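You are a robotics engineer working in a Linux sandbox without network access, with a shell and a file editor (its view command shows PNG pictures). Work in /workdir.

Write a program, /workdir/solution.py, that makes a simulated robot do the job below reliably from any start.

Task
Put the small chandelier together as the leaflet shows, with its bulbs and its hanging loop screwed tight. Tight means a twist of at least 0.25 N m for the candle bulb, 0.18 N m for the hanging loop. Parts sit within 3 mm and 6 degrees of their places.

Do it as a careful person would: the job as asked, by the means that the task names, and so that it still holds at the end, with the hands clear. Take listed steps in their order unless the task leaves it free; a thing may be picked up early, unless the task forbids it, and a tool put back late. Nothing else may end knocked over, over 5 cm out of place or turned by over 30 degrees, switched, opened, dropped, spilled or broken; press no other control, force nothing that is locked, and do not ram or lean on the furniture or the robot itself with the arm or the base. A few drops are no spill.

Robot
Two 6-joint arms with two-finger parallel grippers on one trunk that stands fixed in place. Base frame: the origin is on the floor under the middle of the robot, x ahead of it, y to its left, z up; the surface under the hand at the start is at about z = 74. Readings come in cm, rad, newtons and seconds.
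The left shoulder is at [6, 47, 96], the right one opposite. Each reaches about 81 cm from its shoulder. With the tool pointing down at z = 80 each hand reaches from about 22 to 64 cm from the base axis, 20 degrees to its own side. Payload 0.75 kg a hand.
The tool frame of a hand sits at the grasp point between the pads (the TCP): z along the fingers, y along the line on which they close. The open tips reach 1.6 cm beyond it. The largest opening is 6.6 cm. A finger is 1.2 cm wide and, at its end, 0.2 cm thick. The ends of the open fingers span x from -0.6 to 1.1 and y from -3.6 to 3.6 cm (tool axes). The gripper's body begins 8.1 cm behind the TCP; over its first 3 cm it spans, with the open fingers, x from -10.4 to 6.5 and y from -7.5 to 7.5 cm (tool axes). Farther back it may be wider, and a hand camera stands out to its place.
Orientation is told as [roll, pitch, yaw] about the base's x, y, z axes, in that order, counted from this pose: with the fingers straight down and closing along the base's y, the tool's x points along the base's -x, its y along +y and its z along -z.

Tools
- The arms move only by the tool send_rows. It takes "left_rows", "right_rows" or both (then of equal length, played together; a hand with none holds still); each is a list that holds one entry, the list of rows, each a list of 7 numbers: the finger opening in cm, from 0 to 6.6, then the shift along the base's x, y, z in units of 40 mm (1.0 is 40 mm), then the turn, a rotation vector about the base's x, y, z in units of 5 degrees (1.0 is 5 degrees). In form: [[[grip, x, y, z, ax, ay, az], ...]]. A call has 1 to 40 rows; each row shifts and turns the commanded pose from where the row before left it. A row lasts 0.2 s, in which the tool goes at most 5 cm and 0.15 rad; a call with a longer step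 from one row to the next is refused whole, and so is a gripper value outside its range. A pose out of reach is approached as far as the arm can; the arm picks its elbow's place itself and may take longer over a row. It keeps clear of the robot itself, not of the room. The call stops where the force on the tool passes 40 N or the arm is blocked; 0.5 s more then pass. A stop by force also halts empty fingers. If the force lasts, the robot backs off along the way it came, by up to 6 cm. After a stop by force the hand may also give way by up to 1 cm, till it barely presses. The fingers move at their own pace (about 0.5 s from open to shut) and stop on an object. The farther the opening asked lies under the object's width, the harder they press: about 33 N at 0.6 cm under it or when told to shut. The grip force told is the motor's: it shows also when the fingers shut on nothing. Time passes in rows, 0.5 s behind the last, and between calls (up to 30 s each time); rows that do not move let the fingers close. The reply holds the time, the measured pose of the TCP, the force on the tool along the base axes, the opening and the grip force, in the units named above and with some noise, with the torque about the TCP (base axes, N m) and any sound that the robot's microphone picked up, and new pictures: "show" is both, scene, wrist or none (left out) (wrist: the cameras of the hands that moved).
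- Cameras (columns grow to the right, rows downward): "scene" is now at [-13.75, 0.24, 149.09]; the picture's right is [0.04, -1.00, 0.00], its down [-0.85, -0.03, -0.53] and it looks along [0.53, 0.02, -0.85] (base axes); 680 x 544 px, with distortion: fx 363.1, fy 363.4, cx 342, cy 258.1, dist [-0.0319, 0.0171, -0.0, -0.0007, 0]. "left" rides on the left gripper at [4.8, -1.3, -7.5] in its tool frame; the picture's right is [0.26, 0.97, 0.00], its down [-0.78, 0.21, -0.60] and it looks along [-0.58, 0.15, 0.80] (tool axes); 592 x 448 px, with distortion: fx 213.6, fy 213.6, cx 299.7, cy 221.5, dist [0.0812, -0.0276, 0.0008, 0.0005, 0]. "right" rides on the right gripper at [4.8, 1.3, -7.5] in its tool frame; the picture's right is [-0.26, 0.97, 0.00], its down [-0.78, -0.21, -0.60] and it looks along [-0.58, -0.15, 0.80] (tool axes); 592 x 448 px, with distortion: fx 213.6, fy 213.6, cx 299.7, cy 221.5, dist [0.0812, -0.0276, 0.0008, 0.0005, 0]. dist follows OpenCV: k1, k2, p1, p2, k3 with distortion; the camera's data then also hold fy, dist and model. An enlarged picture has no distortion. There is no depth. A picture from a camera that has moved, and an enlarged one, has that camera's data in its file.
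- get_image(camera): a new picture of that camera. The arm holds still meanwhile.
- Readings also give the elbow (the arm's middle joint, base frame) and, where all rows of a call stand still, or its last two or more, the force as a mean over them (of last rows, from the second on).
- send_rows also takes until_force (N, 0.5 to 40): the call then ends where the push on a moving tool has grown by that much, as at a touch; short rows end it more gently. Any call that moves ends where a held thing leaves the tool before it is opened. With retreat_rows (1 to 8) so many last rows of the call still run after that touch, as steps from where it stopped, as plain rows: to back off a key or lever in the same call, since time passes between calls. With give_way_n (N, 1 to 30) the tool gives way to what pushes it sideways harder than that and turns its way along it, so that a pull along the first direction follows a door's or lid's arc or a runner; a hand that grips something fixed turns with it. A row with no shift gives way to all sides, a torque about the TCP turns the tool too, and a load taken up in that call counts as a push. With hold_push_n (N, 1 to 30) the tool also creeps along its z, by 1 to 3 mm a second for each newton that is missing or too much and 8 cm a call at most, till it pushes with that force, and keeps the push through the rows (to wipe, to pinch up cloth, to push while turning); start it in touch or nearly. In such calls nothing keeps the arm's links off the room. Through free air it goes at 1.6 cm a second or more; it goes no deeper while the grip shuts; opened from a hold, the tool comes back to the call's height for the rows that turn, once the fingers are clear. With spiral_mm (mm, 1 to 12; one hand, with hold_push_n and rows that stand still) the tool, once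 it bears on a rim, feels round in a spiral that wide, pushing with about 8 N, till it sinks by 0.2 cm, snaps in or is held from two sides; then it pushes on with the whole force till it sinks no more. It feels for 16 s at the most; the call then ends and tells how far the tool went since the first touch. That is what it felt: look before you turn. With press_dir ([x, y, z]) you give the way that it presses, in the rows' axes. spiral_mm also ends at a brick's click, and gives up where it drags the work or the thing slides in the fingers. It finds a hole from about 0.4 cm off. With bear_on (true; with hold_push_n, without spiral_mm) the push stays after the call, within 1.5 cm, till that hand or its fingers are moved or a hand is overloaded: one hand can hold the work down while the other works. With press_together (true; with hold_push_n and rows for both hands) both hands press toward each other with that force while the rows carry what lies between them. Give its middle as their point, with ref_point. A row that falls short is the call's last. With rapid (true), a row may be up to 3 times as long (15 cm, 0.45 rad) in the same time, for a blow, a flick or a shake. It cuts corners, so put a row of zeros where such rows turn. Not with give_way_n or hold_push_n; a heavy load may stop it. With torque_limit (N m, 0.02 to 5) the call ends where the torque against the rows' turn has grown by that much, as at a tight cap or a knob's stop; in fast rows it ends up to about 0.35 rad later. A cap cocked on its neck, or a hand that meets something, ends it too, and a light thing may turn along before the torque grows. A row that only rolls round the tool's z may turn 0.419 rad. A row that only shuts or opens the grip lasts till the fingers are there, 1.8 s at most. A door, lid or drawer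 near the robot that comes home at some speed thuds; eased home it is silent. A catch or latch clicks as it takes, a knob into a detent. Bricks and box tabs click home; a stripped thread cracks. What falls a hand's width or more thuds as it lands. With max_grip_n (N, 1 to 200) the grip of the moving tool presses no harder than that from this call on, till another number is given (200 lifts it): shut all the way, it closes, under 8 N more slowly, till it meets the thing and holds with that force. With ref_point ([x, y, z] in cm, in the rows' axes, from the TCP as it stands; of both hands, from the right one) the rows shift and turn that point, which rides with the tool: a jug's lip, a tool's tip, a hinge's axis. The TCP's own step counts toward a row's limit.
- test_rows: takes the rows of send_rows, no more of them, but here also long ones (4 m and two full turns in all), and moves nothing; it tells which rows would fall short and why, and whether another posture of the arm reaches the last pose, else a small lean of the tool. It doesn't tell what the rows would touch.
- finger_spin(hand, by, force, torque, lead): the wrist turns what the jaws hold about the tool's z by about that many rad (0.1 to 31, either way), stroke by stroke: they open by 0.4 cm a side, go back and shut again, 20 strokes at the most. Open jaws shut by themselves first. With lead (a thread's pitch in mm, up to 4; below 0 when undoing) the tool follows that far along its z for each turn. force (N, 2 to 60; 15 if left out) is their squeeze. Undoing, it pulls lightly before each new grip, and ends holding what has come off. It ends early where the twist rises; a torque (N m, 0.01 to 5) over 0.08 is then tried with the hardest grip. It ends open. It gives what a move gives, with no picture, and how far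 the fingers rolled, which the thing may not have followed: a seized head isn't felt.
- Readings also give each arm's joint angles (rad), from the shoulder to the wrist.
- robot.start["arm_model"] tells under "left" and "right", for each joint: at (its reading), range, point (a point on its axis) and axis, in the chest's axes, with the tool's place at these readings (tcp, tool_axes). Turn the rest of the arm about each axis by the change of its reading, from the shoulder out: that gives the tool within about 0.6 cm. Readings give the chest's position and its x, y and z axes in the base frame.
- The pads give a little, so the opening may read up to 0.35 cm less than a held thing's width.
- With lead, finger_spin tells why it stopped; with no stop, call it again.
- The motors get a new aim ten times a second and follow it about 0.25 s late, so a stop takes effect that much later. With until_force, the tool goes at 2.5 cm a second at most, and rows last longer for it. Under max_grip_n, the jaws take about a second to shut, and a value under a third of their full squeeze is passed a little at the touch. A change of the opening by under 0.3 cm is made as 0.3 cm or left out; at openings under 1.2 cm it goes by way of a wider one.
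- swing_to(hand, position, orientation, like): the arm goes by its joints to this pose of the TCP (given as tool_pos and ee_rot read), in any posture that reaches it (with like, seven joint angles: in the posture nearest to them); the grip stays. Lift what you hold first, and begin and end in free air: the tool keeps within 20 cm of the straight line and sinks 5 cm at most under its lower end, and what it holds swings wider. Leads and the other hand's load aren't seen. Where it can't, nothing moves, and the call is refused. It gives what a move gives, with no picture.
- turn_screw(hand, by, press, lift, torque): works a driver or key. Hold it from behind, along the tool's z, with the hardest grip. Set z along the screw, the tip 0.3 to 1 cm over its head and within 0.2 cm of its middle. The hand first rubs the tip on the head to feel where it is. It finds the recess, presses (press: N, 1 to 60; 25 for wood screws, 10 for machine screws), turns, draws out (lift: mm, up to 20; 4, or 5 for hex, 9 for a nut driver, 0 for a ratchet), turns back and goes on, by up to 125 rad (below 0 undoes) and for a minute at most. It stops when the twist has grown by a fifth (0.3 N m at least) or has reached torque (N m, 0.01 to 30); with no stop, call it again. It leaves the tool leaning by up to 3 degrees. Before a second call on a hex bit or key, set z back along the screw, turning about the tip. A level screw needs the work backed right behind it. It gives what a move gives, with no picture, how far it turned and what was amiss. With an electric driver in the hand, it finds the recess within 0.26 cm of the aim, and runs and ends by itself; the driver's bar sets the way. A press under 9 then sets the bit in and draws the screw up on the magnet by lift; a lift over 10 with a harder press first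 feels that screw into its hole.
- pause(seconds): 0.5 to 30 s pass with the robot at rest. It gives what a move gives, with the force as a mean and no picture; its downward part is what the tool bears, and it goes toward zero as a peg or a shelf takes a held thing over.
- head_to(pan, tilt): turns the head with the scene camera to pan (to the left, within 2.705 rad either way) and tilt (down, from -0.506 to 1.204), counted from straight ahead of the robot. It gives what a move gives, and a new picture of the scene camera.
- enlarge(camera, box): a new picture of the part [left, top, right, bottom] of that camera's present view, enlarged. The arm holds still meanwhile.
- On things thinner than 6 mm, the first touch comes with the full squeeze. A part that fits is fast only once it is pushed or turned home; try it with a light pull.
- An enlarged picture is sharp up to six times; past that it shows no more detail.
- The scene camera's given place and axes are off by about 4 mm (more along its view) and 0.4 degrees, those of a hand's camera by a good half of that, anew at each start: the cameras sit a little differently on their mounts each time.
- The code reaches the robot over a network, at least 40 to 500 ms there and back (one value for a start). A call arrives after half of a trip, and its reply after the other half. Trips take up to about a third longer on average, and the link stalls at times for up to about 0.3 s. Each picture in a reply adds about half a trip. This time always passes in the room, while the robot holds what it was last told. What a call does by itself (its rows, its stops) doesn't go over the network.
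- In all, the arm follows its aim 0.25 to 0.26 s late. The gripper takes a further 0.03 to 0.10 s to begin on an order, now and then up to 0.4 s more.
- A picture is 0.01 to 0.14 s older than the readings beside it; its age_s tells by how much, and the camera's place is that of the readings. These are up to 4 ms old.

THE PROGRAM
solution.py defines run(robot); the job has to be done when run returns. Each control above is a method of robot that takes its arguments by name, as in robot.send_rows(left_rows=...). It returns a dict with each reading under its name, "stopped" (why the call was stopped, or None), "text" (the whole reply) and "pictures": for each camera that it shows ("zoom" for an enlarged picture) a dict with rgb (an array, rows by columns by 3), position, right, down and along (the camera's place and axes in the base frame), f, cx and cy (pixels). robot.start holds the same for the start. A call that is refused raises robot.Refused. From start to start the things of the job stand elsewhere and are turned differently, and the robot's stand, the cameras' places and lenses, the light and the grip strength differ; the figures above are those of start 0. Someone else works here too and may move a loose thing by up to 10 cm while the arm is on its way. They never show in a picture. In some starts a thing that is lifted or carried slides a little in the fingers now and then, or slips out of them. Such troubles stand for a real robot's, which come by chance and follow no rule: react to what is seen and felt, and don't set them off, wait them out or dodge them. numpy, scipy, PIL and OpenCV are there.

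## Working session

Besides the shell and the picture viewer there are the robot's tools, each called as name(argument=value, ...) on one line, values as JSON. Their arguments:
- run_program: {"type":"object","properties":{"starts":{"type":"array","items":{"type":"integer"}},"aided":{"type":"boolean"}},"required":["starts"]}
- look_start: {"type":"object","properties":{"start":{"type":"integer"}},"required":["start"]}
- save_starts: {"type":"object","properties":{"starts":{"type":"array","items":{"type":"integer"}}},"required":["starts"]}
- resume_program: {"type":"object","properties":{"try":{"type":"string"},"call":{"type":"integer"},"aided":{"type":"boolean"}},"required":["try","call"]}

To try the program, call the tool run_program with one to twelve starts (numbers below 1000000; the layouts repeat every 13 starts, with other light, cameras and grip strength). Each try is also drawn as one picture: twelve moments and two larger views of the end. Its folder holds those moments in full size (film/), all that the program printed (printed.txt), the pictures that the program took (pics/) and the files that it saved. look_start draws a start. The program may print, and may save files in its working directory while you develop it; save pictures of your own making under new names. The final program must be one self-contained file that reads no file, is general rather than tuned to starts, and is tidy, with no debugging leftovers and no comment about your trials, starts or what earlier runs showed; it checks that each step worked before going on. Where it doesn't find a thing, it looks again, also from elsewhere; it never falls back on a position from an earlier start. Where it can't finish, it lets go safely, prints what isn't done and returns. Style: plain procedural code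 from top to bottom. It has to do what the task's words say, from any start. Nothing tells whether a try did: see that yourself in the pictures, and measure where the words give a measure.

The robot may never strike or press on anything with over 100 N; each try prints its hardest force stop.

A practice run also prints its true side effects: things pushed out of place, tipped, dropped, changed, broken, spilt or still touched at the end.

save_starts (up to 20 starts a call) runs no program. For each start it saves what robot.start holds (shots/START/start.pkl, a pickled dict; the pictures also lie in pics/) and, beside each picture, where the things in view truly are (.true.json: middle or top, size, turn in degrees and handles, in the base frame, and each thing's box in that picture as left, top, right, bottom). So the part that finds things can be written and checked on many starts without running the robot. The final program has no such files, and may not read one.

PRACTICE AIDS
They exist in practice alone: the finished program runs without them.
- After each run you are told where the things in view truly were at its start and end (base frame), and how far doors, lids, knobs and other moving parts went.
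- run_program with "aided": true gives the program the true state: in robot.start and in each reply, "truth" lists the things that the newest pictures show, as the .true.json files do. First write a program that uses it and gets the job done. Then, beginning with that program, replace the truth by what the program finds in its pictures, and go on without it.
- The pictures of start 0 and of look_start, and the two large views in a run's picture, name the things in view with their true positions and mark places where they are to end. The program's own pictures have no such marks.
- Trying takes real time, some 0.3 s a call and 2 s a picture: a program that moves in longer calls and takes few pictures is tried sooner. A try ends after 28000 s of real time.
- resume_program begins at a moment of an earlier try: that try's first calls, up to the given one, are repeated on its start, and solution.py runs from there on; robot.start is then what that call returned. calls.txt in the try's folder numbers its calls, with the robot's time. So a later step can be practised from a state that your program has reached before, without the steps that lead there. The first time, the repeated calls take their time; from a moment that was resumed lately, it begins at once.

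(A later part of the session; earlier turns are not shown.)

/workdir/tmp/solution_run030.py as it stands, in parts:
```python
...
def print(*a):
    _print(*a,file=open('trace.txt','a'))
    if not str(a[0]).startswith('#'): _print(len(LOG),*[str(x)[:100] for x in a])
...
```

View /workdir/runs/031_start175/film.png

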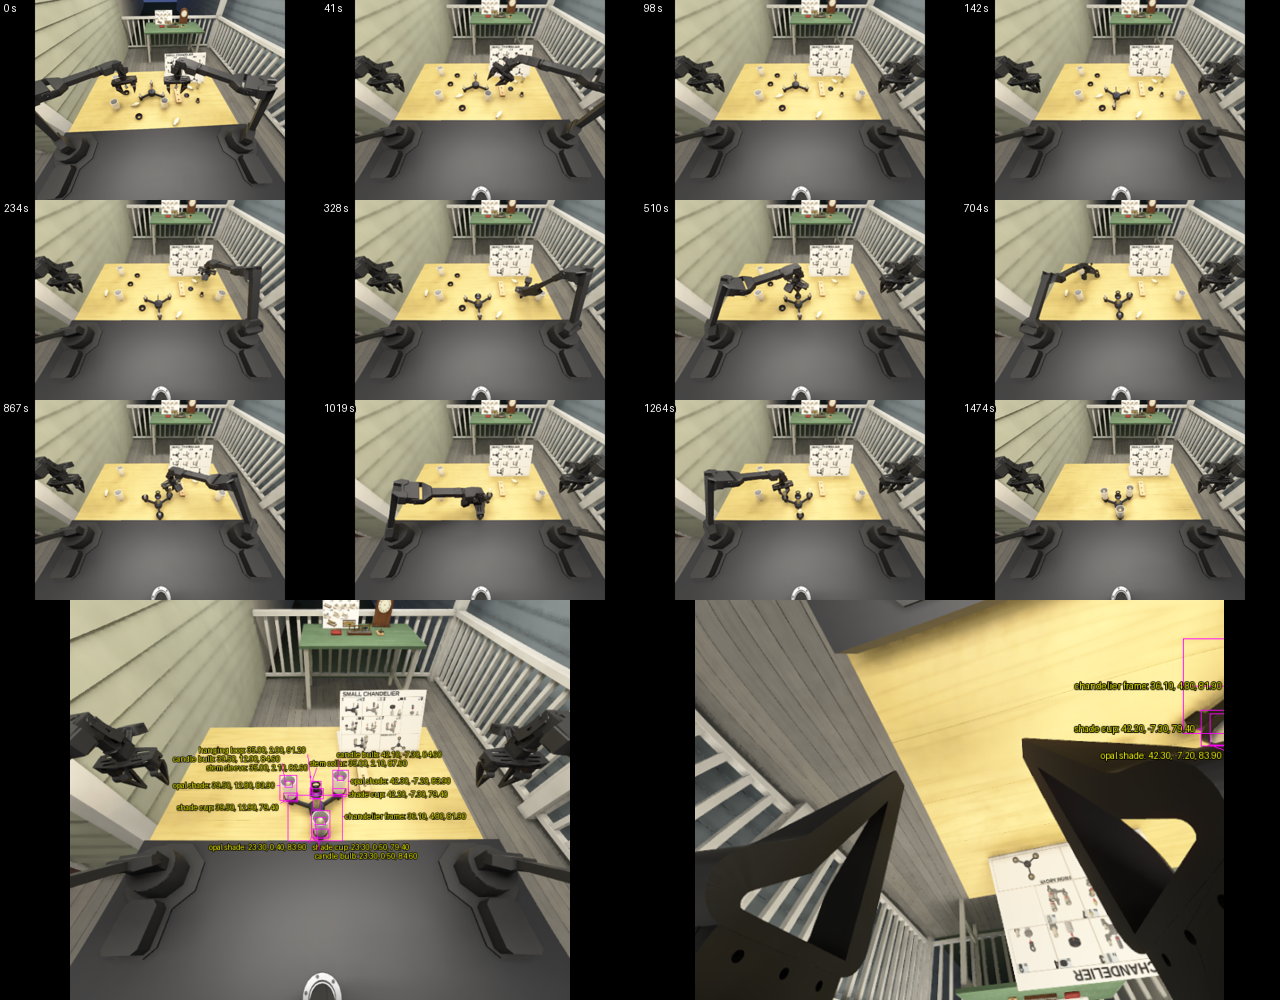

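```bash
cd /workdir && cat > tools/ends.py <<'EOF'
import glob,sys,re,json
import numpy as np
from PIL import Image,ImageDraw
ends=[];slips=[]
for d in sorted(glob.glob('/workdir/runs/%s_*'%sys.argv[1])):
    C=[l.split() for l in open(d+'/calls.txt') if l[0].isdigit()]
    pics=sorted(glob.glob(d+'/pics/*.png'),key=lambda p:int(p.split('/')[-1].split('_')[0]))
    idx=[i for i,c in enumerate(C) if c[3] in('get_image','enlarge','head_to')]
    m=dict(zip(idx[::-1],pics[::-1]))
    tri=[i for i in range(8,len(C)-2) if all(C[i+k][3]=='enlarge' for k in range(3)) and C[i-1][3]!='enlarge']
    print(d[-3:],[(i+1,C[i][1]) for i in tri],[l.strip()[9:60] for l in open(d+'/printed.txt') if l.startswith('Trouble')])
    def lab(p,t,size):
        im=Image.open(p).convert('RGB').resize(size,Image.LANCZOS); ImageDraw.Draw(im).text((4,4),t,fill=(255,0,0)); return im
    ends.append(lab(m[tri[-1]+1],d[-3:],(400,320)))
    for i,l in zip(tri[:-1],[l for l in open(d+'/printed.txt') if l.startswith('Trouble')]):
        j=max(k for k in m if k<i)
        slips+= [lab(m[j],'%s before, call %d'%(d[-3:],j+1),(400,320)),lab(m[i+1],'%s after, call %d'%(d[-3:],i+2),(400,320))]
for name,ims in(('ends',ends),('slips',slips)):
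    if ims:
        W=Image.new('RGB',(1600,320*((len(ims)+3)//4)))
        for k,im in enumerate(ims): W.paste(im,(k%4*400,k//4*320))
        W.save('/workdir/tmp/%s_%s.png'%(name,sys.argv[1]))
EOF
python tools/ends.py 031
```

```text
169 [(84, '143.4'), (862, '1263.2')] ['stopped in row 2 (left hand): the held thing left t']
170 [(840, '1173.1')] []
171 [(380, '607.2'), (846, '1289.3')] ['the cup or a thing near it is not where it was']
172 [(830, '1409.8')] []
173 [(951, '1149.3')] []
174 [(800, '1113.0')] []
175 [(76, '143.5'), (359, '586.2'), (920, '1472.4')] ['stopped in row 5 (left hand): the held thing left t', 'stopped in row 4 (right hand): the held thing left ']
176 [(790, '1057.7')] []
177 [(782, '1185.8'), (900, '1345.5')] ['stopped in row 6 (left hand): the held thing left t']
178 [(64, '114.9'), (955, '1326.6')] ['stopped in row 3 (left hand): the held thing left t']
179 [(878, '1171.3')] []
180 [(282, '463.5'), (828, '1321.7')] ['the cup or a thing near it is not where it was']
```

View /workdir/tmp/ends_031.png

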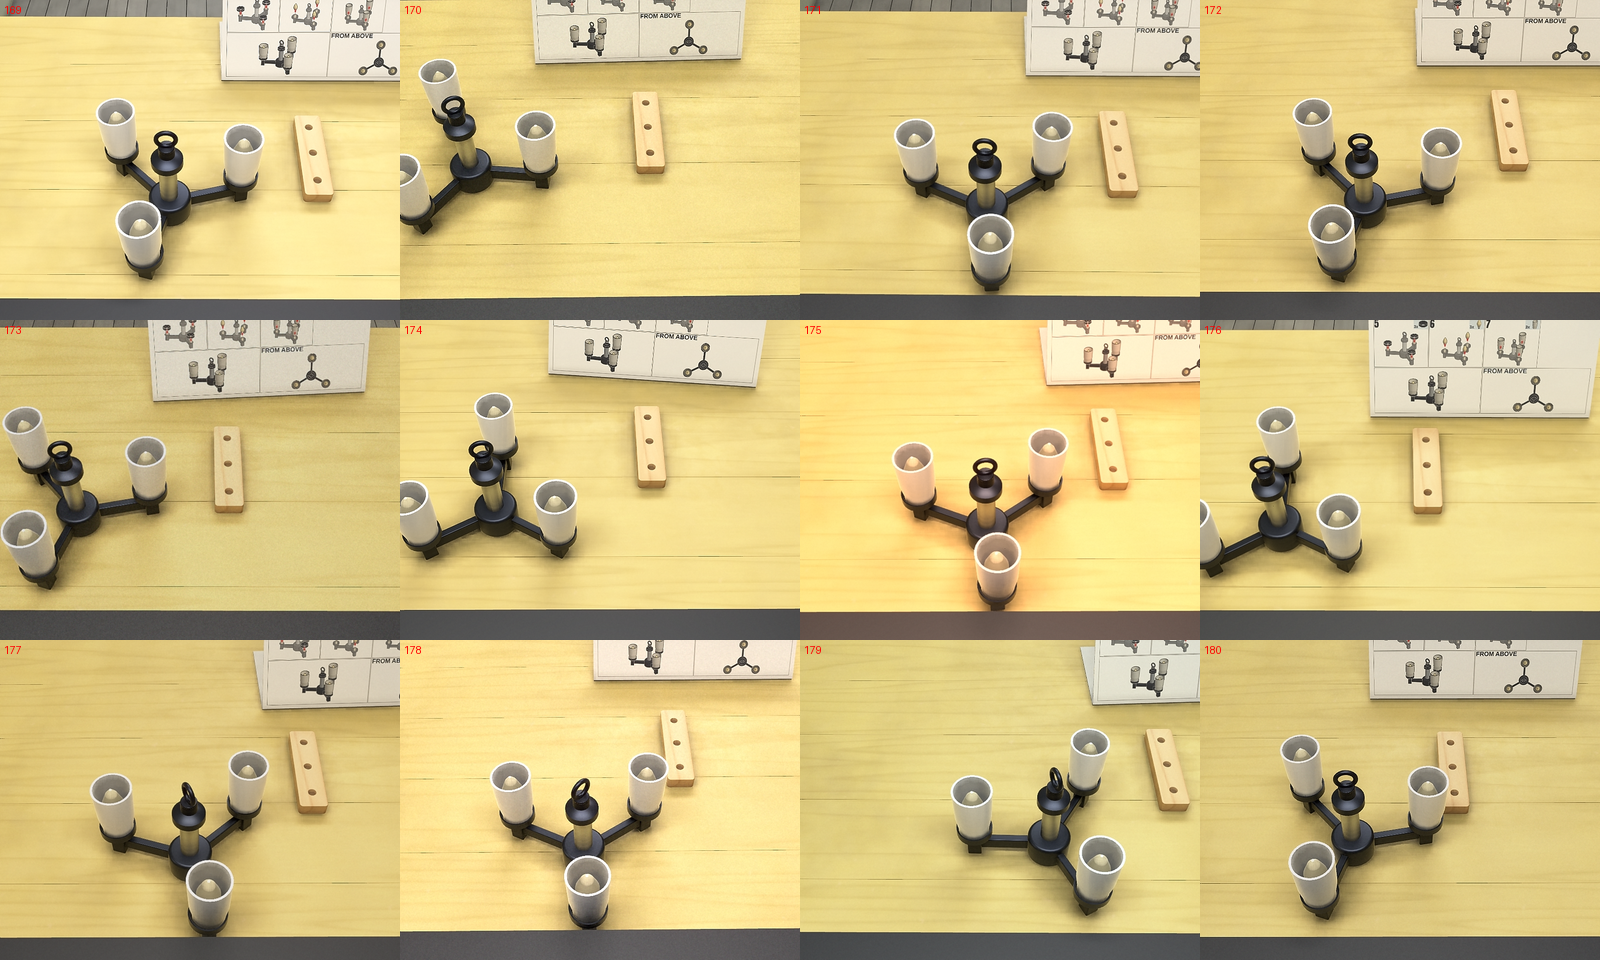

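View /workdir/tmp/slips_031.png

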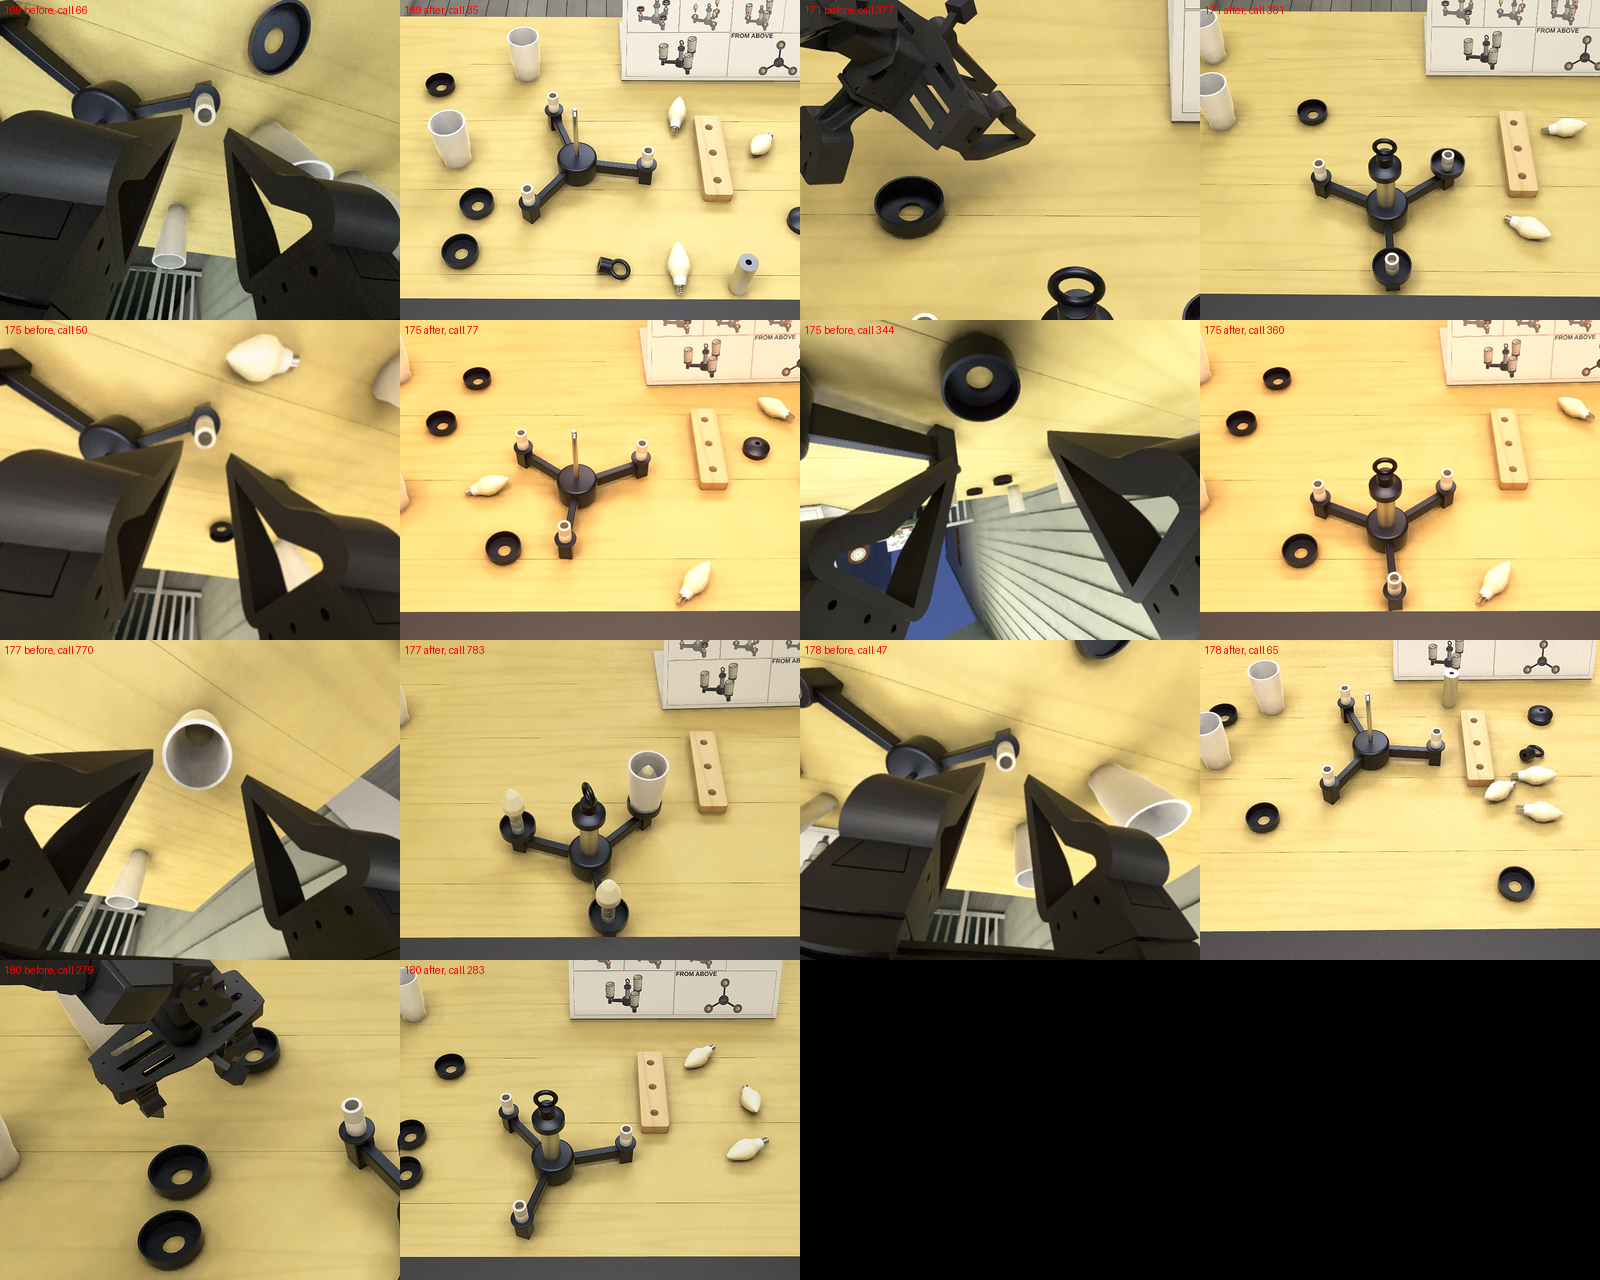

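run_program(starts=[181,194,5005,5006,5007,5008,5009,5011,5013,5014,5015,5016])

```text
start 181: the program ran to its end; ended at 1122 s after 787 calls; force stops 0; side effects: none; picture: runs/032_start181/film.png
truly, at the start (base frame, cm): chandelier frame middle [55.6, 22.7, 81.9], turned -86.0 degrees; shade cup middle [53.8, 42.2, 74.8], turned -106.0 degrees; opal shade middle [44.7, 56.1, 78.9], turned 72.0 degrees; shade cup middle [33.7, 26.2, 74.8], turned 62.0 degrees; opal shade middle [44.0, 45.2, 78.9], turned 145.0 degrees; shade cup middle [69.9, 45.4, 74.8], turned 107.0 degrees; opal shade middle [74.2, 32.0, 78.9], turned -164.0 degrees; stem sleeve middle [73.4, 25.3, 78.0], turned -177.0 degrees; stem collar middle [57.9, -17.3, 75.0], turned 148.0 degrees; candle bulb middle [48.1, -14.4, 75.6], turned 1.0 degrees; candle bulb middle [38.0, 9.8, 75.6], turned -22.0 degrees; candle bulb middle [32.6, 3.4, 75.6], turned 140.0 degrees; hanging loop middle [50.9, -7.1, 74.9], turned -68.0 degrees; bulb block middle [53.5, 0.5, 75.1], turned 0.0 degrees
truly, at the end (base frame, cm): chandelier frame middle [48.3, 27.1, 81.9], turned -63.0 degrees; shade cup middle [56.2, 31.2, 79.4], turned -47.0 degrees; opal shade middle [56.3, 31.2, 83.9], turned -156.0 degrees; shade cup middle [45.1, 14.0, 79.4], turned -106.0 degrees; opal shade middle [45.2, 14.1, 83.9], turned 169.0 degrees; shade cup middle [35.8, 32.1, 79.4], turned -169.0 degrees; opal shade middle [35.8, 32.1, 83.9], turned -56.0 degrees; stem sleeve middle [45.8, 25.7, 82.6], turned 40.0 degrees; stem collar middle [45.8, 25.8, 87.6], turned -68.0 degrees; candle bulb middle [45.2, 14.0, 84.6], turned -120.0 degrees; candle bulb middle [35.8, 32.1, 84.6], turned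 -105.0 degrees; candle bulb middle [56.2, 31.2, 84.6], turned 111.0 degrees; hanging loop middle [45.7, 25.8, 91.2], turned -55.0 degrees
The chandelier is together.

start 194: the program ran to its end; ended at 409 s after 133 calls; force stops 0; side effects: none; picture: runs/032_start194/film.png
truly, at the start (base frame, cm): chandelier frame middle [55.6, 22.7, 81.9], turned -86.0 degrees; shade cup middle [53.8, 42.2, 74.8], turned -106.0 degrees; opal shade middle [44.7, 56.1, 78.9], turned 72.0 degrees; shade cup middle [33.7, 26.2, 74.8], turned 62.0 degrees; opal shade middle [44.0, 45.2, 78.9], turned 145.0 degrees; shade cup middle [69.9, 45.4, 74.8], turned 107.0 degrees; opal shade middle [74.2, 32.0, 78.9], turned -164.0 degrees; stem sleeve middle [73.4, 25.3, 78.0], turned -177.0 degrees; stem collar middle [57.9, -17.3, 75.0], turned 148.0 degrees; candle bulb middle [48.1, -14.4, 75.6], turned 1.0 degrees; candle bulb middle [38.0, 9.8, 75.6], turned -22.0 degrees; candle bulb middle [32.6, 3.4, 75.6], turned 140.0 degrees; hanging loop middle [50.9, -7.1, 74.9], turned -68.0 degrees; bulb block middle [53.5, 0.5, 75.1], turned 0.0 degrees
truly, at the end (base frame, cm): chandelier frame middle [48.2, 26.8, 81.9], turned -63.0 degrees; shade cup middle [53.8, 42.2, 74.8], turned -106.0 degrees; opal shade middle [44.7, 56.1, 78.9], turned 72.0 degrees; shade cup middle [33.7, 26.2, 74.8], turned 62.0 degrees; opal shade middle [44.0, 45.2, 78.9], turned 145.0 degrees; shade cup middle [69.9, 45.4, 74.8], turned 107.0 degrees; opal shade middle [74.2, 32.0, 78.9], turned -164.0 degrees; stem sleeve middle [45.7, 25.5, 82.6], turned 37.0 degrees; stem collar middle [57.9, -17.4, 75.0], turned 146.0 degrees; candle bulb middle [48.1, -14.4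, 75.6], turned 1.0 degrees; candle bulb middle [38.0, 9.8, 75.6], turned -22.0 degrees; candle bulb middle [32.6, 3.4, 75.6], turned 140.0 degrees; hanging loop middle [50.9, -7.1, 74.9], turned -68.0 degrees
Trouble: stopped in row 1 (right hand): the held thing left the tool; the commanded pose is now the measured one
Trouble: found no way to get a collar to its place
Trouble: found no way to get a collar to its place
Trouble: found no way to get a collar to its place
Trouble: found no way to get a collar to its place
Trouble: found no way to get a collar to its place
Trouble: found no way to get a collar to its place
Trouble: found no way to get a collar to its place
Trouble: found no way to get a collar to its place
Trouble: found no way to get a collar to its place
Not done: collar, loop, cup, cup, cup, bulb, bulb, bulb, shade, shade, shade

start 5005: the program ran to its end; ended at 1232 s after 851 calls; force stops 0; side effects: none; picture: runs/032_start5005/film.png
truly, at the start (base frame, cm): chandelier frame middle [52.9, 3.6, 81.9], turned -94.0 degrees; shade cup middle [29.4, 21.8, 74.8], turned -3.0 degrees; opal shade middle [70.7, 14.9, 78.9], turned 119.0 degrees; shade cup middle [34.1, 8.0, 74.8], turned -136.0 degrees; opal shade middle [48.4, 25.4, 78.9], turned 138.0 degrees; shade cup middle [66.7, 31.7, 74.8], turned 109.0 degrees; opal shade middle [52.7, 44.1, 78.9], turned 80.0 degrees; stem sleeve middle [23.9, -20.4, 78.0], turned -145.0 degrees; stem collar middle [35.5, -32.6, 75.0], turned -40.0 degrees; candle bulb middle [58.0, -14.1, 75.6], turned -162.0 degrees; candle bulb middle [35.8, -7.6, 75.6], turned -158.0 degrees; candle bulb middle [51.2, -28.7, 75.6], turned -69.0 degrees; hanging loop middle [26.6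, -2.1, 74.9], turned -6.0 degrees; bulb block middle [48.5, -19.5, 75.1], turned 0.0 degrees
truly, at the end (base frame, cm): chandelier frame middle [38.8, 6.3, 81.9], turned -35.0 degrees; shade cup middle [25.3, 4.9, 79.4], turned -26.0 degrees; opal shade middle [25.2, 5.0, 83.9], turned 11.0 degrees; shade cup middle [43.8, 13.6, 79.4], turned 16.0 degrees; opal shade middle [42.1, -6.9, 83.9], turned -113.0 degrees; shade cup middle [42.0, -6.9, 79.4], turned 62.0 degrees; opal shade middle [43.9, 13.5, 83.9], turned 4.0 degrees; stem sleeve middle [37.0, 3.9, 82.6], turned 18.0 degrees; stem collar middle [37.0, 3.8, 87.6], turned -135.0 degrees; candle bulb middle [25.3, 4.9, 84.6], turned -87.0 degrees; candle bulb middle [43.8, 13.5, 84.6], turned 179.0 degrees; candle bulb middle [42.0, -6.8, 84.6], turned -57.0 degrees; hanging loop middle [37.1, 3.9, 91.2], turned 89.0 degrees
Trouble: stopped in row 3 (left hand): the held thing left the tool; the commanded pose is now the measured one
The chandelier is together.

start 5006: the program ran to its end; ended at 1247 s after 897 calls; force stops 0; side effects: none; picture: runs/032_start5006/film.png
truly, at the start (base frame, cm): chandelier frame middle [58.5, 14.5, 81.9], turned -88.0 degrees; shade cup middle [34.5, 12.5, 74.8], turned 85.0 degrees; opal shade middle [50.5, 32.7, 78.9], turned -178.0 degrees; shade cup middle [33.2, 37.3, 74.8], turned 33.0 degrees; opal shade middle [55.3, 51.3, 78.9], turned -86.0 degrees; shade cup middle [61.0, 39.3, 74.8], turned 56.0 degrees; opal shade middle [74.4, 34.1, 78.9], turned -87.0 degrees; stem sleeve middle [38.0, 4.9, 78.0], turned -155.0 degrees; stem collar middle [37.0, -19.4, 75.0], turned 20.0 degrees; candle bulb middle [51.9, -17.8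, 75.6], turned -141.0 degrees; candle bulb middle [56.0, -2.6, 75.7], turned -93.0 degrees; candle bulb middle [37.4, -9.4, 75.6], turned -169.0 degrees; hanging loop middle [33.9, -0.5, 74.9], turned 88.0 degrees; bulb block middle [53.5, -9.5, 75.1], turned 0.0 degrees
truly, at the end (base frame, cm): chandelier frame middle [45.9, 22.2, 81.9], turned -65.0 degrees; shade cup middle [53.9, 26.0, 79.4], turned -22.0 degrees; opal shade middle [42.3, 9.2, 83.9], turned -105.0 degrees; shade cup middle [42.3, 9.3, 79.4], turned -160.0 degrees; opal shade middle [54.0, 26.0, 83.9], turned -14.0 degrees; shade cup middle [33.6, 27.6, 79.4], turned 140.0 degrees; opal shade middle [33.6, 27.7, 83.9], turned 170.0 degrees; stem sleeve middle [43.2, 21.0, 82.6], turned -178.0 degrees; stem collar middle [43.2, 20.9, 87.6], turned -163.0 degrees; candle bulb middle [33.5, 27.7, 84.6], turned 47.0 degrees; candle bulb middle [42.3, 9.2, 84.6], turned -82.0 degrees; candle bulb middle [53.9, 26.0, 84.6], turned 125.0 degrees; hanging loop middle [43.2, 21.0, 91.2], turned 104.0 degrees
Trouble: stopped in row 4 (left hand): the held thing left the tool; the commanded pose is now the measured one
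Trouble: the jaws missed the cup
The chandelier is together.

start 5007: the program ran to its end; ended at 1210 s after 835 calls; force stops 0; side effects: none; picture: runs/032_start5007/film.png
truly, at the start (base frame, cm): chandelier frame middle [39.4, 3.0, 81.9], turned -127.0 degrees; shade cup middle [61.3, 21.5, 74.8], turned 87.0 degrees; opal shade middle [74.3, 39.4, 78.9], turned 126.0 degrees; shade cup middle [43.4, 29.1, 74.8], turned 63.0 degrees; opal shade middle [56.2, 33.9, 78.9], turned 32.0 degrees; shade cup middle [62.9, 9.6, 74.8], turned -96.0 degrees; opal shade middle [36.8, 42.3, 78.9], turned -3.0 degrees; stem sleeve middle [37.9, -27.1, 78.0], turned -2.0 degrees; stem collar middle [56.3, -40.1, 75.0], turned 103.0 degrees; candle bulb middle [33.0, -19.2, 75.6], turned 84.0 degrees; candle bulb middle [62.8, -5.4, 75.6], turned 95.0 degrees; candle bulb middle [53.9, -28.6, 75.6], turned 58.0 degrees; hanging loop middle [39.6, -35.9, 74.9], turned -175.0 degrees; bulb block middle [48.5, -19.5, 75.1], turned 0.0 degrees
truly, at the end (base frame, cm): chandelier frame middle [37.0, -0.1, 81.9], turned -146.0 degrees; shade cup middle [42.0, -7.4, 79.4], turned 40.0 degrees; opal shade middle [40.5, 13.0, 83.9], turned -7.0 degrees; shade cup middle [40.5, 12.9, 79.4], turned 41.0 degrees; opal shade middle [23.5, 1.4, 83.9], turned 32.0 degrees; shade cup middle [23.6, 1.5, 79.4], turned -147.0 degrees; opal shade middle [41.9, -7.5, 83.9], turned 32.0 degrees; stem sleeve middle [35.4, 2.4, 82.6], turned 93.0 degrees; stem collar middle [35.4, 2.4, 87.6], turned 152.0 degrees; candle bulb middle [40.6, 13.0, 84.6], turned 109.0 degrees; candle bulb middle [42.0, -7.4, 84.6], turned -132.0 degrees; candle bulb middle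 [23.6, 1.6, 84.6], turned -24.0 degrees; hanging loop middle [35.4, 2.4, 91.2], turned 88.0 degrees
Trouble: the shade or a thing near it is not where it was
The chandelier is together.

start 5008: the program ran to its end; ended at 920 s after 445 calls; force stops 0; side effects: none; picture: runs/032_start5008/film.png
truly, at the start (base frame, cm): chandelier frame middle [58.4, -0.7, 81.9], turned -90.0 degrees; shade cup middle [38.1, 17.4, 74.8], turned -32.0 degrees; opal shade middle [51.2, 21.0, 78.9], turned 138.0 degrees; shade cup middle [66.5, 19.6, 74.8], turned -104.0 degrees; opal shade middle [28.5, 19.1, 78.9], turned 23.0 degrees; shade cup middle [51.8, 34.0, 74.8], turned -172.0 degrees; opal shade middle [66.6, 30.1, 78.9], turned -130.0 degrees; stem sleeve middle [47.6, -32.0, 78.0], turned -59.0 degrees; stem collar middle [57.3, -35.3, 75.0], turned 107.0 degrees; candle bulb middle [43.3, -7.4, 75.6], turned 111.0 degrees; candle bulb middle [40.2, 9.5, 75.6], turned 42.0 degrees; candle bulb middle [38.3, -0.5, 75.6], turned -116.0 degrees; hanging loop middle [34.9, -12.1, 74.9], turned -102.0 degrees; bulb block middle [53.5, -19.5, 75.1], turned 0.0 degrees
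truly, at the end (base frame, cm): chandelier frame middle [38.9, 7.7, 81.9], turned -46.0 degrees; shade cup middle [32.6, 15.4, 74.8], turned 148.0 degrees; opal shade middle [51.2, 21.0, 78.9], turned 138.0 degrees; shade cup middle [45.3, 13.8, 79.4], turned 141.0 degrees; opal shade middle [28.4, 19.1, 78.9], turned 22.0 degrees; shade cup middle [39.8, -5.8, 79.4], turned -76.0 degrees; opal shade middle [66.6, 30.1, 78.9], turned -130.0 degrees; stem sleeve middle [36.9, 5.7, 82.6], turned 1.0 degrees; stem collar middle [36.9, 5.7, 87.6], turned -120.0 degrees; candle bulb middle [58.2, 49.9, 75.6], turned 179.0 degrees; candle bulb middle [42.5, 47.6, 75.6], turned -105.0 degrees; candle bulb middle [26.4, -6.0, 75.6], turned -150.0 degrees; hanging loop middle [36.8, 5.7, 91.2], turned 93.0 degrees
Trouble: stopped in row 11 (left hand): the held thing left the tool; the commanded pose is now the measured one
Trouble: found no way to get a cup to its place
Trouble: found no way to get a cup to its place
Trouble: found no way to get a cup to its place
Trouble: found no way to get a cup to its place
Trouble: found no way to get a cup to its place
Trouble: found no way to get a cup to its place
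Trouble: found no way to get a cup to its place
Trouble: found no way to get a cup to its place
Trouble: found no way to get a cup to its place
Trouble: found no way to get a cup to its place
Not done: cup, bulb, bulb, bulb, shade, shade, shade

start 5009: the program ran to its end; ended at 1496 s after 832 calls; force stops 0; side effects: none; picture: runs/032_start5009/film.png
truly, at the start (base frame, cm): chandelier frame middle [52.4, 18.8, 81.9], turned -92.0 degrees; shade cup middle [43.9, 40.2, 74.8], turned 75.0 degrees; opal shade middle [33.9, 21.5, 78.9], turned -1.0 degrees; shade cup middle [28.3, 29.7, 74.8], turned 161.0 degrees; opal shade middle [58.3, 41.1, 78.9], turned -134.0 degrees; shade cup middle [59.2, 51.3, 74.8], turned 11.0 degrees; opal shade middle [73.9, 44.5, 78.9], turned 94.0 degrees; stem sleeve middle [34.8, 8.8, 78.0], turned -24.0 degrees; stem collar middle [52.3, -11.7, 75.0], turned -158.0 degrees; candle bulb middle [46.5, -27.3, 75.6], turned -159.0 degrees; candle bulb middle [32.1, -4.1, 75.6], turned -4.0 degrees; candle bulb middle [68.3, 23.5, 75.6], turned 66.0 degrees; hanging loop middle [59.4, -21.9, 74.9], turned -95.0 degrees; bulb block middle [48.5, -4.5, 75.1], turned 0.0 degrees
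truly, at the end (base frame, cm): chandelier frame middle [45.7, 21.7, 81.9], turned -64.0 degrees; shade cup middle [42.2, 8.7, 79.4], turned -8.0 degrees; opal shade middle [42.2, 8.7, 83.9], turned -127.0 degrees; shade cup middle [33.3, 27.0, 79.4], turned 162.0 degrees; opal shade middle [53.7, 25.5, 83.9], turned 47.0 degrees; shade cup middle [53.7, 25.5, 79.4], turned -13.0 degrees; opal shade middle [33.4, 27.0, 83.9], turned 178.0 degrees; stem sleeve middle [43.0, 20.4, 82.6], turned -83.0 degrees; stem collar middle [43.1, 20.4, 87.6], turned 45.0 degrees; candle bulb middle [42.1, 8.7, 84.6], turned -103.0 degrees; candle bulb middle [33.3, 27.1, 84.6], turned 52.0 degrees; candle bulb middle [53.7, 25.5, 84.6], turned 104.0 degrees; hanging loop middle [43.0, 20.4, 91.2], turned -66.0 degrees
Trouble: the shade or a thing near it is not where it was
The chandelier is together.

start 5011: the program ran to its end; ended at 1388 s after 915 calls; force stops 0; side effects: none; picture: runs/032_start5011/film.png
truly, at the start (base frame, cm): chandelier frame middle [59.9, 5.0, 81.9], turned -88.0 degrees; shade cup middle [59.9, 29.8, 74.8], turned -29.0 degrees; opal shade middle [41.9, 34.8, 78.9], turned 179.0 degrees; shade cup middle [32.4, 15.2, 74.8], turned 111.0 degrees; opal shade middle [41.1, -5.9, 78.9], turned 102.0 degrees; shade cup middle [72.5, 24.8, 74.8], turned 96.0 degrees; opal shade middle [74.1, 41.2, 78.9], turned 23.0 degrees; stem sleeve middle [62.8, -41.6, 78.0], turned -24.0 degrees; stem collar middle [53.7, -28.4, 75.0], turned 157.0 degrees; candle bulb middle [44.4, 19.3, 75.6], turned 131.0 degrees; candle bulb middle [62.9, -33.7, 75.6], turned -38.0 degrees; candle bulb middle [25.9, -13.9, 75.6], turned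 169.0 degrees; hanging loop middle [46.0, -36.9, 74.9], turned -109.0 degrees; bulb block middle [53.5, -19.5, 75.1], turned 0.0 degrees
truly, at the end (base frame, cm): chandelier frame middle [36.5, 0.6, 81.9], turned -12.0 degrees; shade cup middle [24.7, -6.0, 79.4], turned 176.0 degrees; opal shade middle [24.7, -6.1, 83.9], turned 11.0 degrees; shade cup middle [44.7, -10.0, 79.4], turned 162.0 degrees; opal shade middle [44.8, -10.0, 83.9], turned 79.0 degrees; shade cup middle [38.2, 9.3, 79.4], turned 1.0 degrees; opal shade middle [38.3, 9.3, 83.9], turned -36.0 degrees; stem sleeve middle [35.9, -2.2, 82.6], turned -79.0 degrees; stem collar middle [35.9, -2.2, 87.6], turned -107.0 degrees; candle bulb middle [24.7, -6.0, 84.6], turned 93.0 degrees; candle bulb middle [44.7, -10.1, 84.6], turned -74.0 degrees; candle bulb middle [38.2, 9.3, 84.6], turned -100.0 degrees; hanging loop middle [35.9, -2.2, 91.2], turned -155.0 degrees
Trouble: stopped in row 3 (left hand): the held thing left the tool; the commanded pose is now the measured one
The chandelier is together.

start 5013: the program ran to its end; ended at 1329 s after 957 calls; force stops 0; side effects: none; picture: runs/032_start5013/film.png
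truly, at the start (base frame, cm): chandelier frame middle [49.6, 2.8, 81.9], turned -168.0 degrees; shade cup middle [45.4, 23.1, 74.8], turned -106.0 degrees; opal shade middle [55.4, 31.6, 78.9], turned 163.0 degrees; shade cup middle [57.0, 21.3, 74.8], turned -100.0 degrees; opal shade middle [35.9, 40.6, 78.9], turned -174.0 degrees; shade cup middle [66.8, 25.5, 74.8], turned -137.0 degrees; opal shade middle [68.0, 39.6, 78.9], turned 106.0 degrees; stem sleeve middle [34.5, -15.5, 78.0], turned 87.0 degrees; stem collar middle [48.2, -31.4, 75.0], turned -102.0 degrees; candle bulb middle [30.3, -32.4, 75.6], turned -53.0 degrees; candle bulb middle [59.9, -34.9, 75.6], turned 66.0 degrees; candle bulb middle [70.3, 15.2, 75.6], turned -45.0 degrees; hanging loop middle [59.6, -27.1, 74.9], turned -69.0 degrees; bulb block middle [53.5, -19.5, 75.1], turned 0.0 degrees
truly, at the end (base frame, cm): chandelier frame middle [35.4, -0.8, 81.9], turned -138.0 degrees; shade cup middle [41.3, -7.4, 79.4], turned 144.0 degrees; opal shade middle [22.0, -1.1, 83.9], turned -29.0 degrees; shade cup middle [22.0, -1.0, 79.4], turned 104.0 degrees; opal shade middle [41.3, -7.4, 83.9], turned -66.0 degrees; shade cup middle [37.1, 12.6, 79.4], turned 153.0 degrees; opal shade middle [37.1, 12.4, 83.9], turned 153.0 degrees; stem sleeve middle [33.5, 1.3, 82.6], turned 118.0 degrees; stem collar middle [33.4, 1.3, 87.6], turned 147.0 degrees; candle bulb middle [21.9, -1.1, 84.6], turned -69.0 degrees; candle bulb middle [41.3, -7.4, 84.6], turned -63.0 degrees; candle bulb middle [37.1, 12.6, 84.6], turned -178.0 degrees; hanging loop middle [33.4, 1.4, 91.2], turned -152.0 degrees
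Trouble: the sleeve does not sit in its place
The chandelier is together.

start 5014: the program ran to its end; ended at 1557 s after 968 calls; force stops 0; side effects: none; picture: runs/032_start5014/film.png
truly, at the start (base frame, cm): chandelier frame middle [63.1, 6.3, 81.9], turned -91.0 degrees; shade cup middle [44.1, -5.5, 74.8], turned -93.0 degrees; opal shade middle [70.7, 25.6, 78.9], turned -104.0 degrees; shade cup middle [42.4, 23.2, 74.8], turned -142.0 degrees; opal shade middle [49.5, 50.1, 78.9], turned 177.0 degrees; shade cup middle [67.7, 34.8, 74.8], turned 165.0 degrees; opal shade middle [56.3, 33.7, 78.9], turned -156.0 degrees; stem sleeve middle [71.6, -10.3, 78.0], turned -126.0 degrees; stem collar middle [67.5, -28.1, 75.0], turned 48.0 degrees; candle bulb middle [47.6, -17.6, 75.6], turned -112.0 degrees; candle bulb middle [50.9, -24.0, 75.6], turned 48.0 degrees; candle bulb middle [42.8, -23.7, 75.6], turned 177.0 degrees; hanging loop middle [57.2, -25.0, 74.9], turned 38.0 degrees; bulb block middle [58.5, -14.5, 75.1], turned 0.0 degrees
truly, at the end (base frame, cm): chandelier frame middle [35.0, 4.3, 81.9], turned -18.0 degrees; shade cup middle [42.0, -7.2, 79.4], turned 136.0 degrees; opal shade middle [37.7, 12.7, 83.9], turned 172.0 degrees; shade cup middle [22.6, -1.0, 79.4], turned 95.0 degrees; opal shade middle [22.7, -1.1, 83.9], turned 129.0 degrees; shade cup middle [37.7, 12.8, 79.4], turned 142.0 degrees; opal shade middle [42.0, -7.2, 83.9], turned -132.0 degrees; stem sleeve middle [34.1, 1.6, 82.6], turned -60.0 degrees; stem collar middle [34.2, 1.5, 87.6], turned 100.0 degrees; candle bulb middle [42.0, -7.2, 84.6], turned -123.0 degrees; candle bulb middle [37.7, 12.8, 84.6], turned 175.0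 degrees; candle bulb middle [22.6, -1.0, 84.6], turned -39.0 degrees; hanging loop middle [34.1, 1.5, 91.2], turned -149.0 degrees
Trouble: the jaws missed the cup
Trouble: stopped in row 1 (left hand): the held thing left the tool; the commanded pose is now the measured one
Trouble: the shade cannot be lined up with its place
The chandelier is together.

start 5015: the program ran to its end; ended at 1228 s after 853 calls; force stops 0; side effects: none; picture: runs/032_start5015/film.png
truly, at the start (base frame, cm): chandelier frame middle [56.5, -12.3, 81.9], turned 4.0 degrees; shade cup middle [32.7, -9.2, 74.8], turned -28.0 degrees; opal shade middle [47.6, 25.5, 78.9], turned 83.0 degrees; shade cup middle [36.3, 10.8, 74.8], turned 131.0 degrees; opal shade middle [67.3, 11.7, 78.9], turned 59.0 degrees; shade cup middle [38.4, 22.0, 74.8], turned 137.0 degrees; opal shade middle [72.0, 29.8, 78.9], turned -172.0 degrees; stem sleeve middle [55.3, -35.7, 78.0], turned -137.0 degrees; stem collar middle [37.3, -24.0, 75.0], turned 113.0 degrees; candle bulb middle [50.2, -45.4, 75.6], turned -62.0 degrees; candle bulb middle [62.0, -37.8, 75.6], turned 47.0 degrees; candle bulb middle [36.3, -35.3, 75.6], turned -144.0 degrees; hanging loop middle [37.5, -1.5, 74.9], turned 1.0 degrees; bulb block middle [53.5, -29.5, 75.1], turned 0.0 degrees
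truly, at the end (base frame, cm): chandelier frame middle [34.8, 2.9, 81.9], turned -60.0 degrees; shade cup middle [32.3, -10.4, 79.4], turned 68.0 degrees; opal shade middle [32.3, -10.5, 83.9], turned 154.0 degrees; shade cup middle [22.0, 7.4, 79.4], turned -107.0 degrees; opal shade middle [22.0, 7.4, 83.9], turned -36.0 degrees; shade cup middle [42.5, 7.3, 79.4], turned -34.0 degrees; opal shade middle [42.6, 7.2, 83.9], turned 117.0 degrees; stem sleeve middle [32.3, 1.4, 82.6], turned -101.0 degrees; stem collar middle [32.3, 1.4, 87.6], turned 74.0 degrees; candle bulb middle [42.5, 7.3, 84.6], turned -77.0 degrees; candle bulb middle [32.2, -10.3, 84.6], turned -82.0 degrees; candle bulb middle [22.1, 7.4, 84.6], turned -166.0 degrees; hanging loop middle [32.3, 1.5, 91.2], turned 33.0 degrees; bulb block middle [53.5, -29.5, 75.1], turned 0.0 degrees
Trouble: the collar or a thing near it is not where it was
The chandelier is together.

start 5016: the program ran to its end; ended at 1159 s after 851 calls; force stops 0; side effects: none; picture: runs/032_start5016/film.png
truly, at the start (base frame, cm): chandelier frame middle [50.7, 9.5, 81.9], turned 11.0 degrees; shade cup middle [36.1, 31.3, 74.8], turned 130.0 degrees; opal shade middle [62.2, 43.8, 78.9], turned -74.0 degrees; shade cup middle [49.3, 31.1, 74.8], turned 23.0 degrees; opal shade middle [45.3, 50.8, 78.9], turned -126.0 degrees; shade cup middle [59.8, 28.0, 74.8], turned -20.0 degrees; opal shade middle [75.3, 38.1, 78.9], turned 119.0 degrees; stem sleeve middle [49.9, -16.4, 78.0], turned -177.0 degrees; stem collar middle [68.1, -30.4, 75.0], turned -19.0 degrees; candle bulb middle [40.3, -24.4, 75.7], turned 143.0 degrees; candle bulb middle [61.7, -19.0, 75.7], turned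 48.0 degrees; candle bulb middle [51.2, -26.7, 75.6], turned -28.0 degrees; hanging loop middle [58.6, -30.1, 74.9], turned 103.0 degrees; bulb block middle [53.5, -9.5, 75.1], turned 0.0 degrees
truly, at the end (base frame, cm): chandelier frame middle [34.8, 8.8, 81.9], turned 72.0 degrees; shade cup middle [26.5, 11.5, 79.4], turned -76.0 degrees; opal shade middle [46.5, 15.8, 83.9], turned -122.0 degrees; shade cup middle [46.4, 15.8, 79.4], turned 49.0 degrees; opal shade middle [40.3, -3.6, 83.9], turned 90.0 degrees; shade cup middle [40.2, -3.6, 79.4], turned -63.0 degrees; opal shade middle [26.5, 11.6, 83.9], turned -25.0 degrees; stem sleeve middle [37.7, 7.9, 82.6], turned -121.0 degrees; stem collar middle [37.7, 7.9, 87.6], turned 17.0 degrees; candle bulb middle [26.4, 11.5, 84.6], turned -144.0 degrees; candle bulb middle [40.2, -3.6, 84.6], turned -26.0 degrees; candle bulb middle [46.4, 15.8, 84.6], turned 75.0 degrees; hanging loop middle [37.7, 7.9, 91.2], turned -83.0 degrees
The chandelier is together.
```

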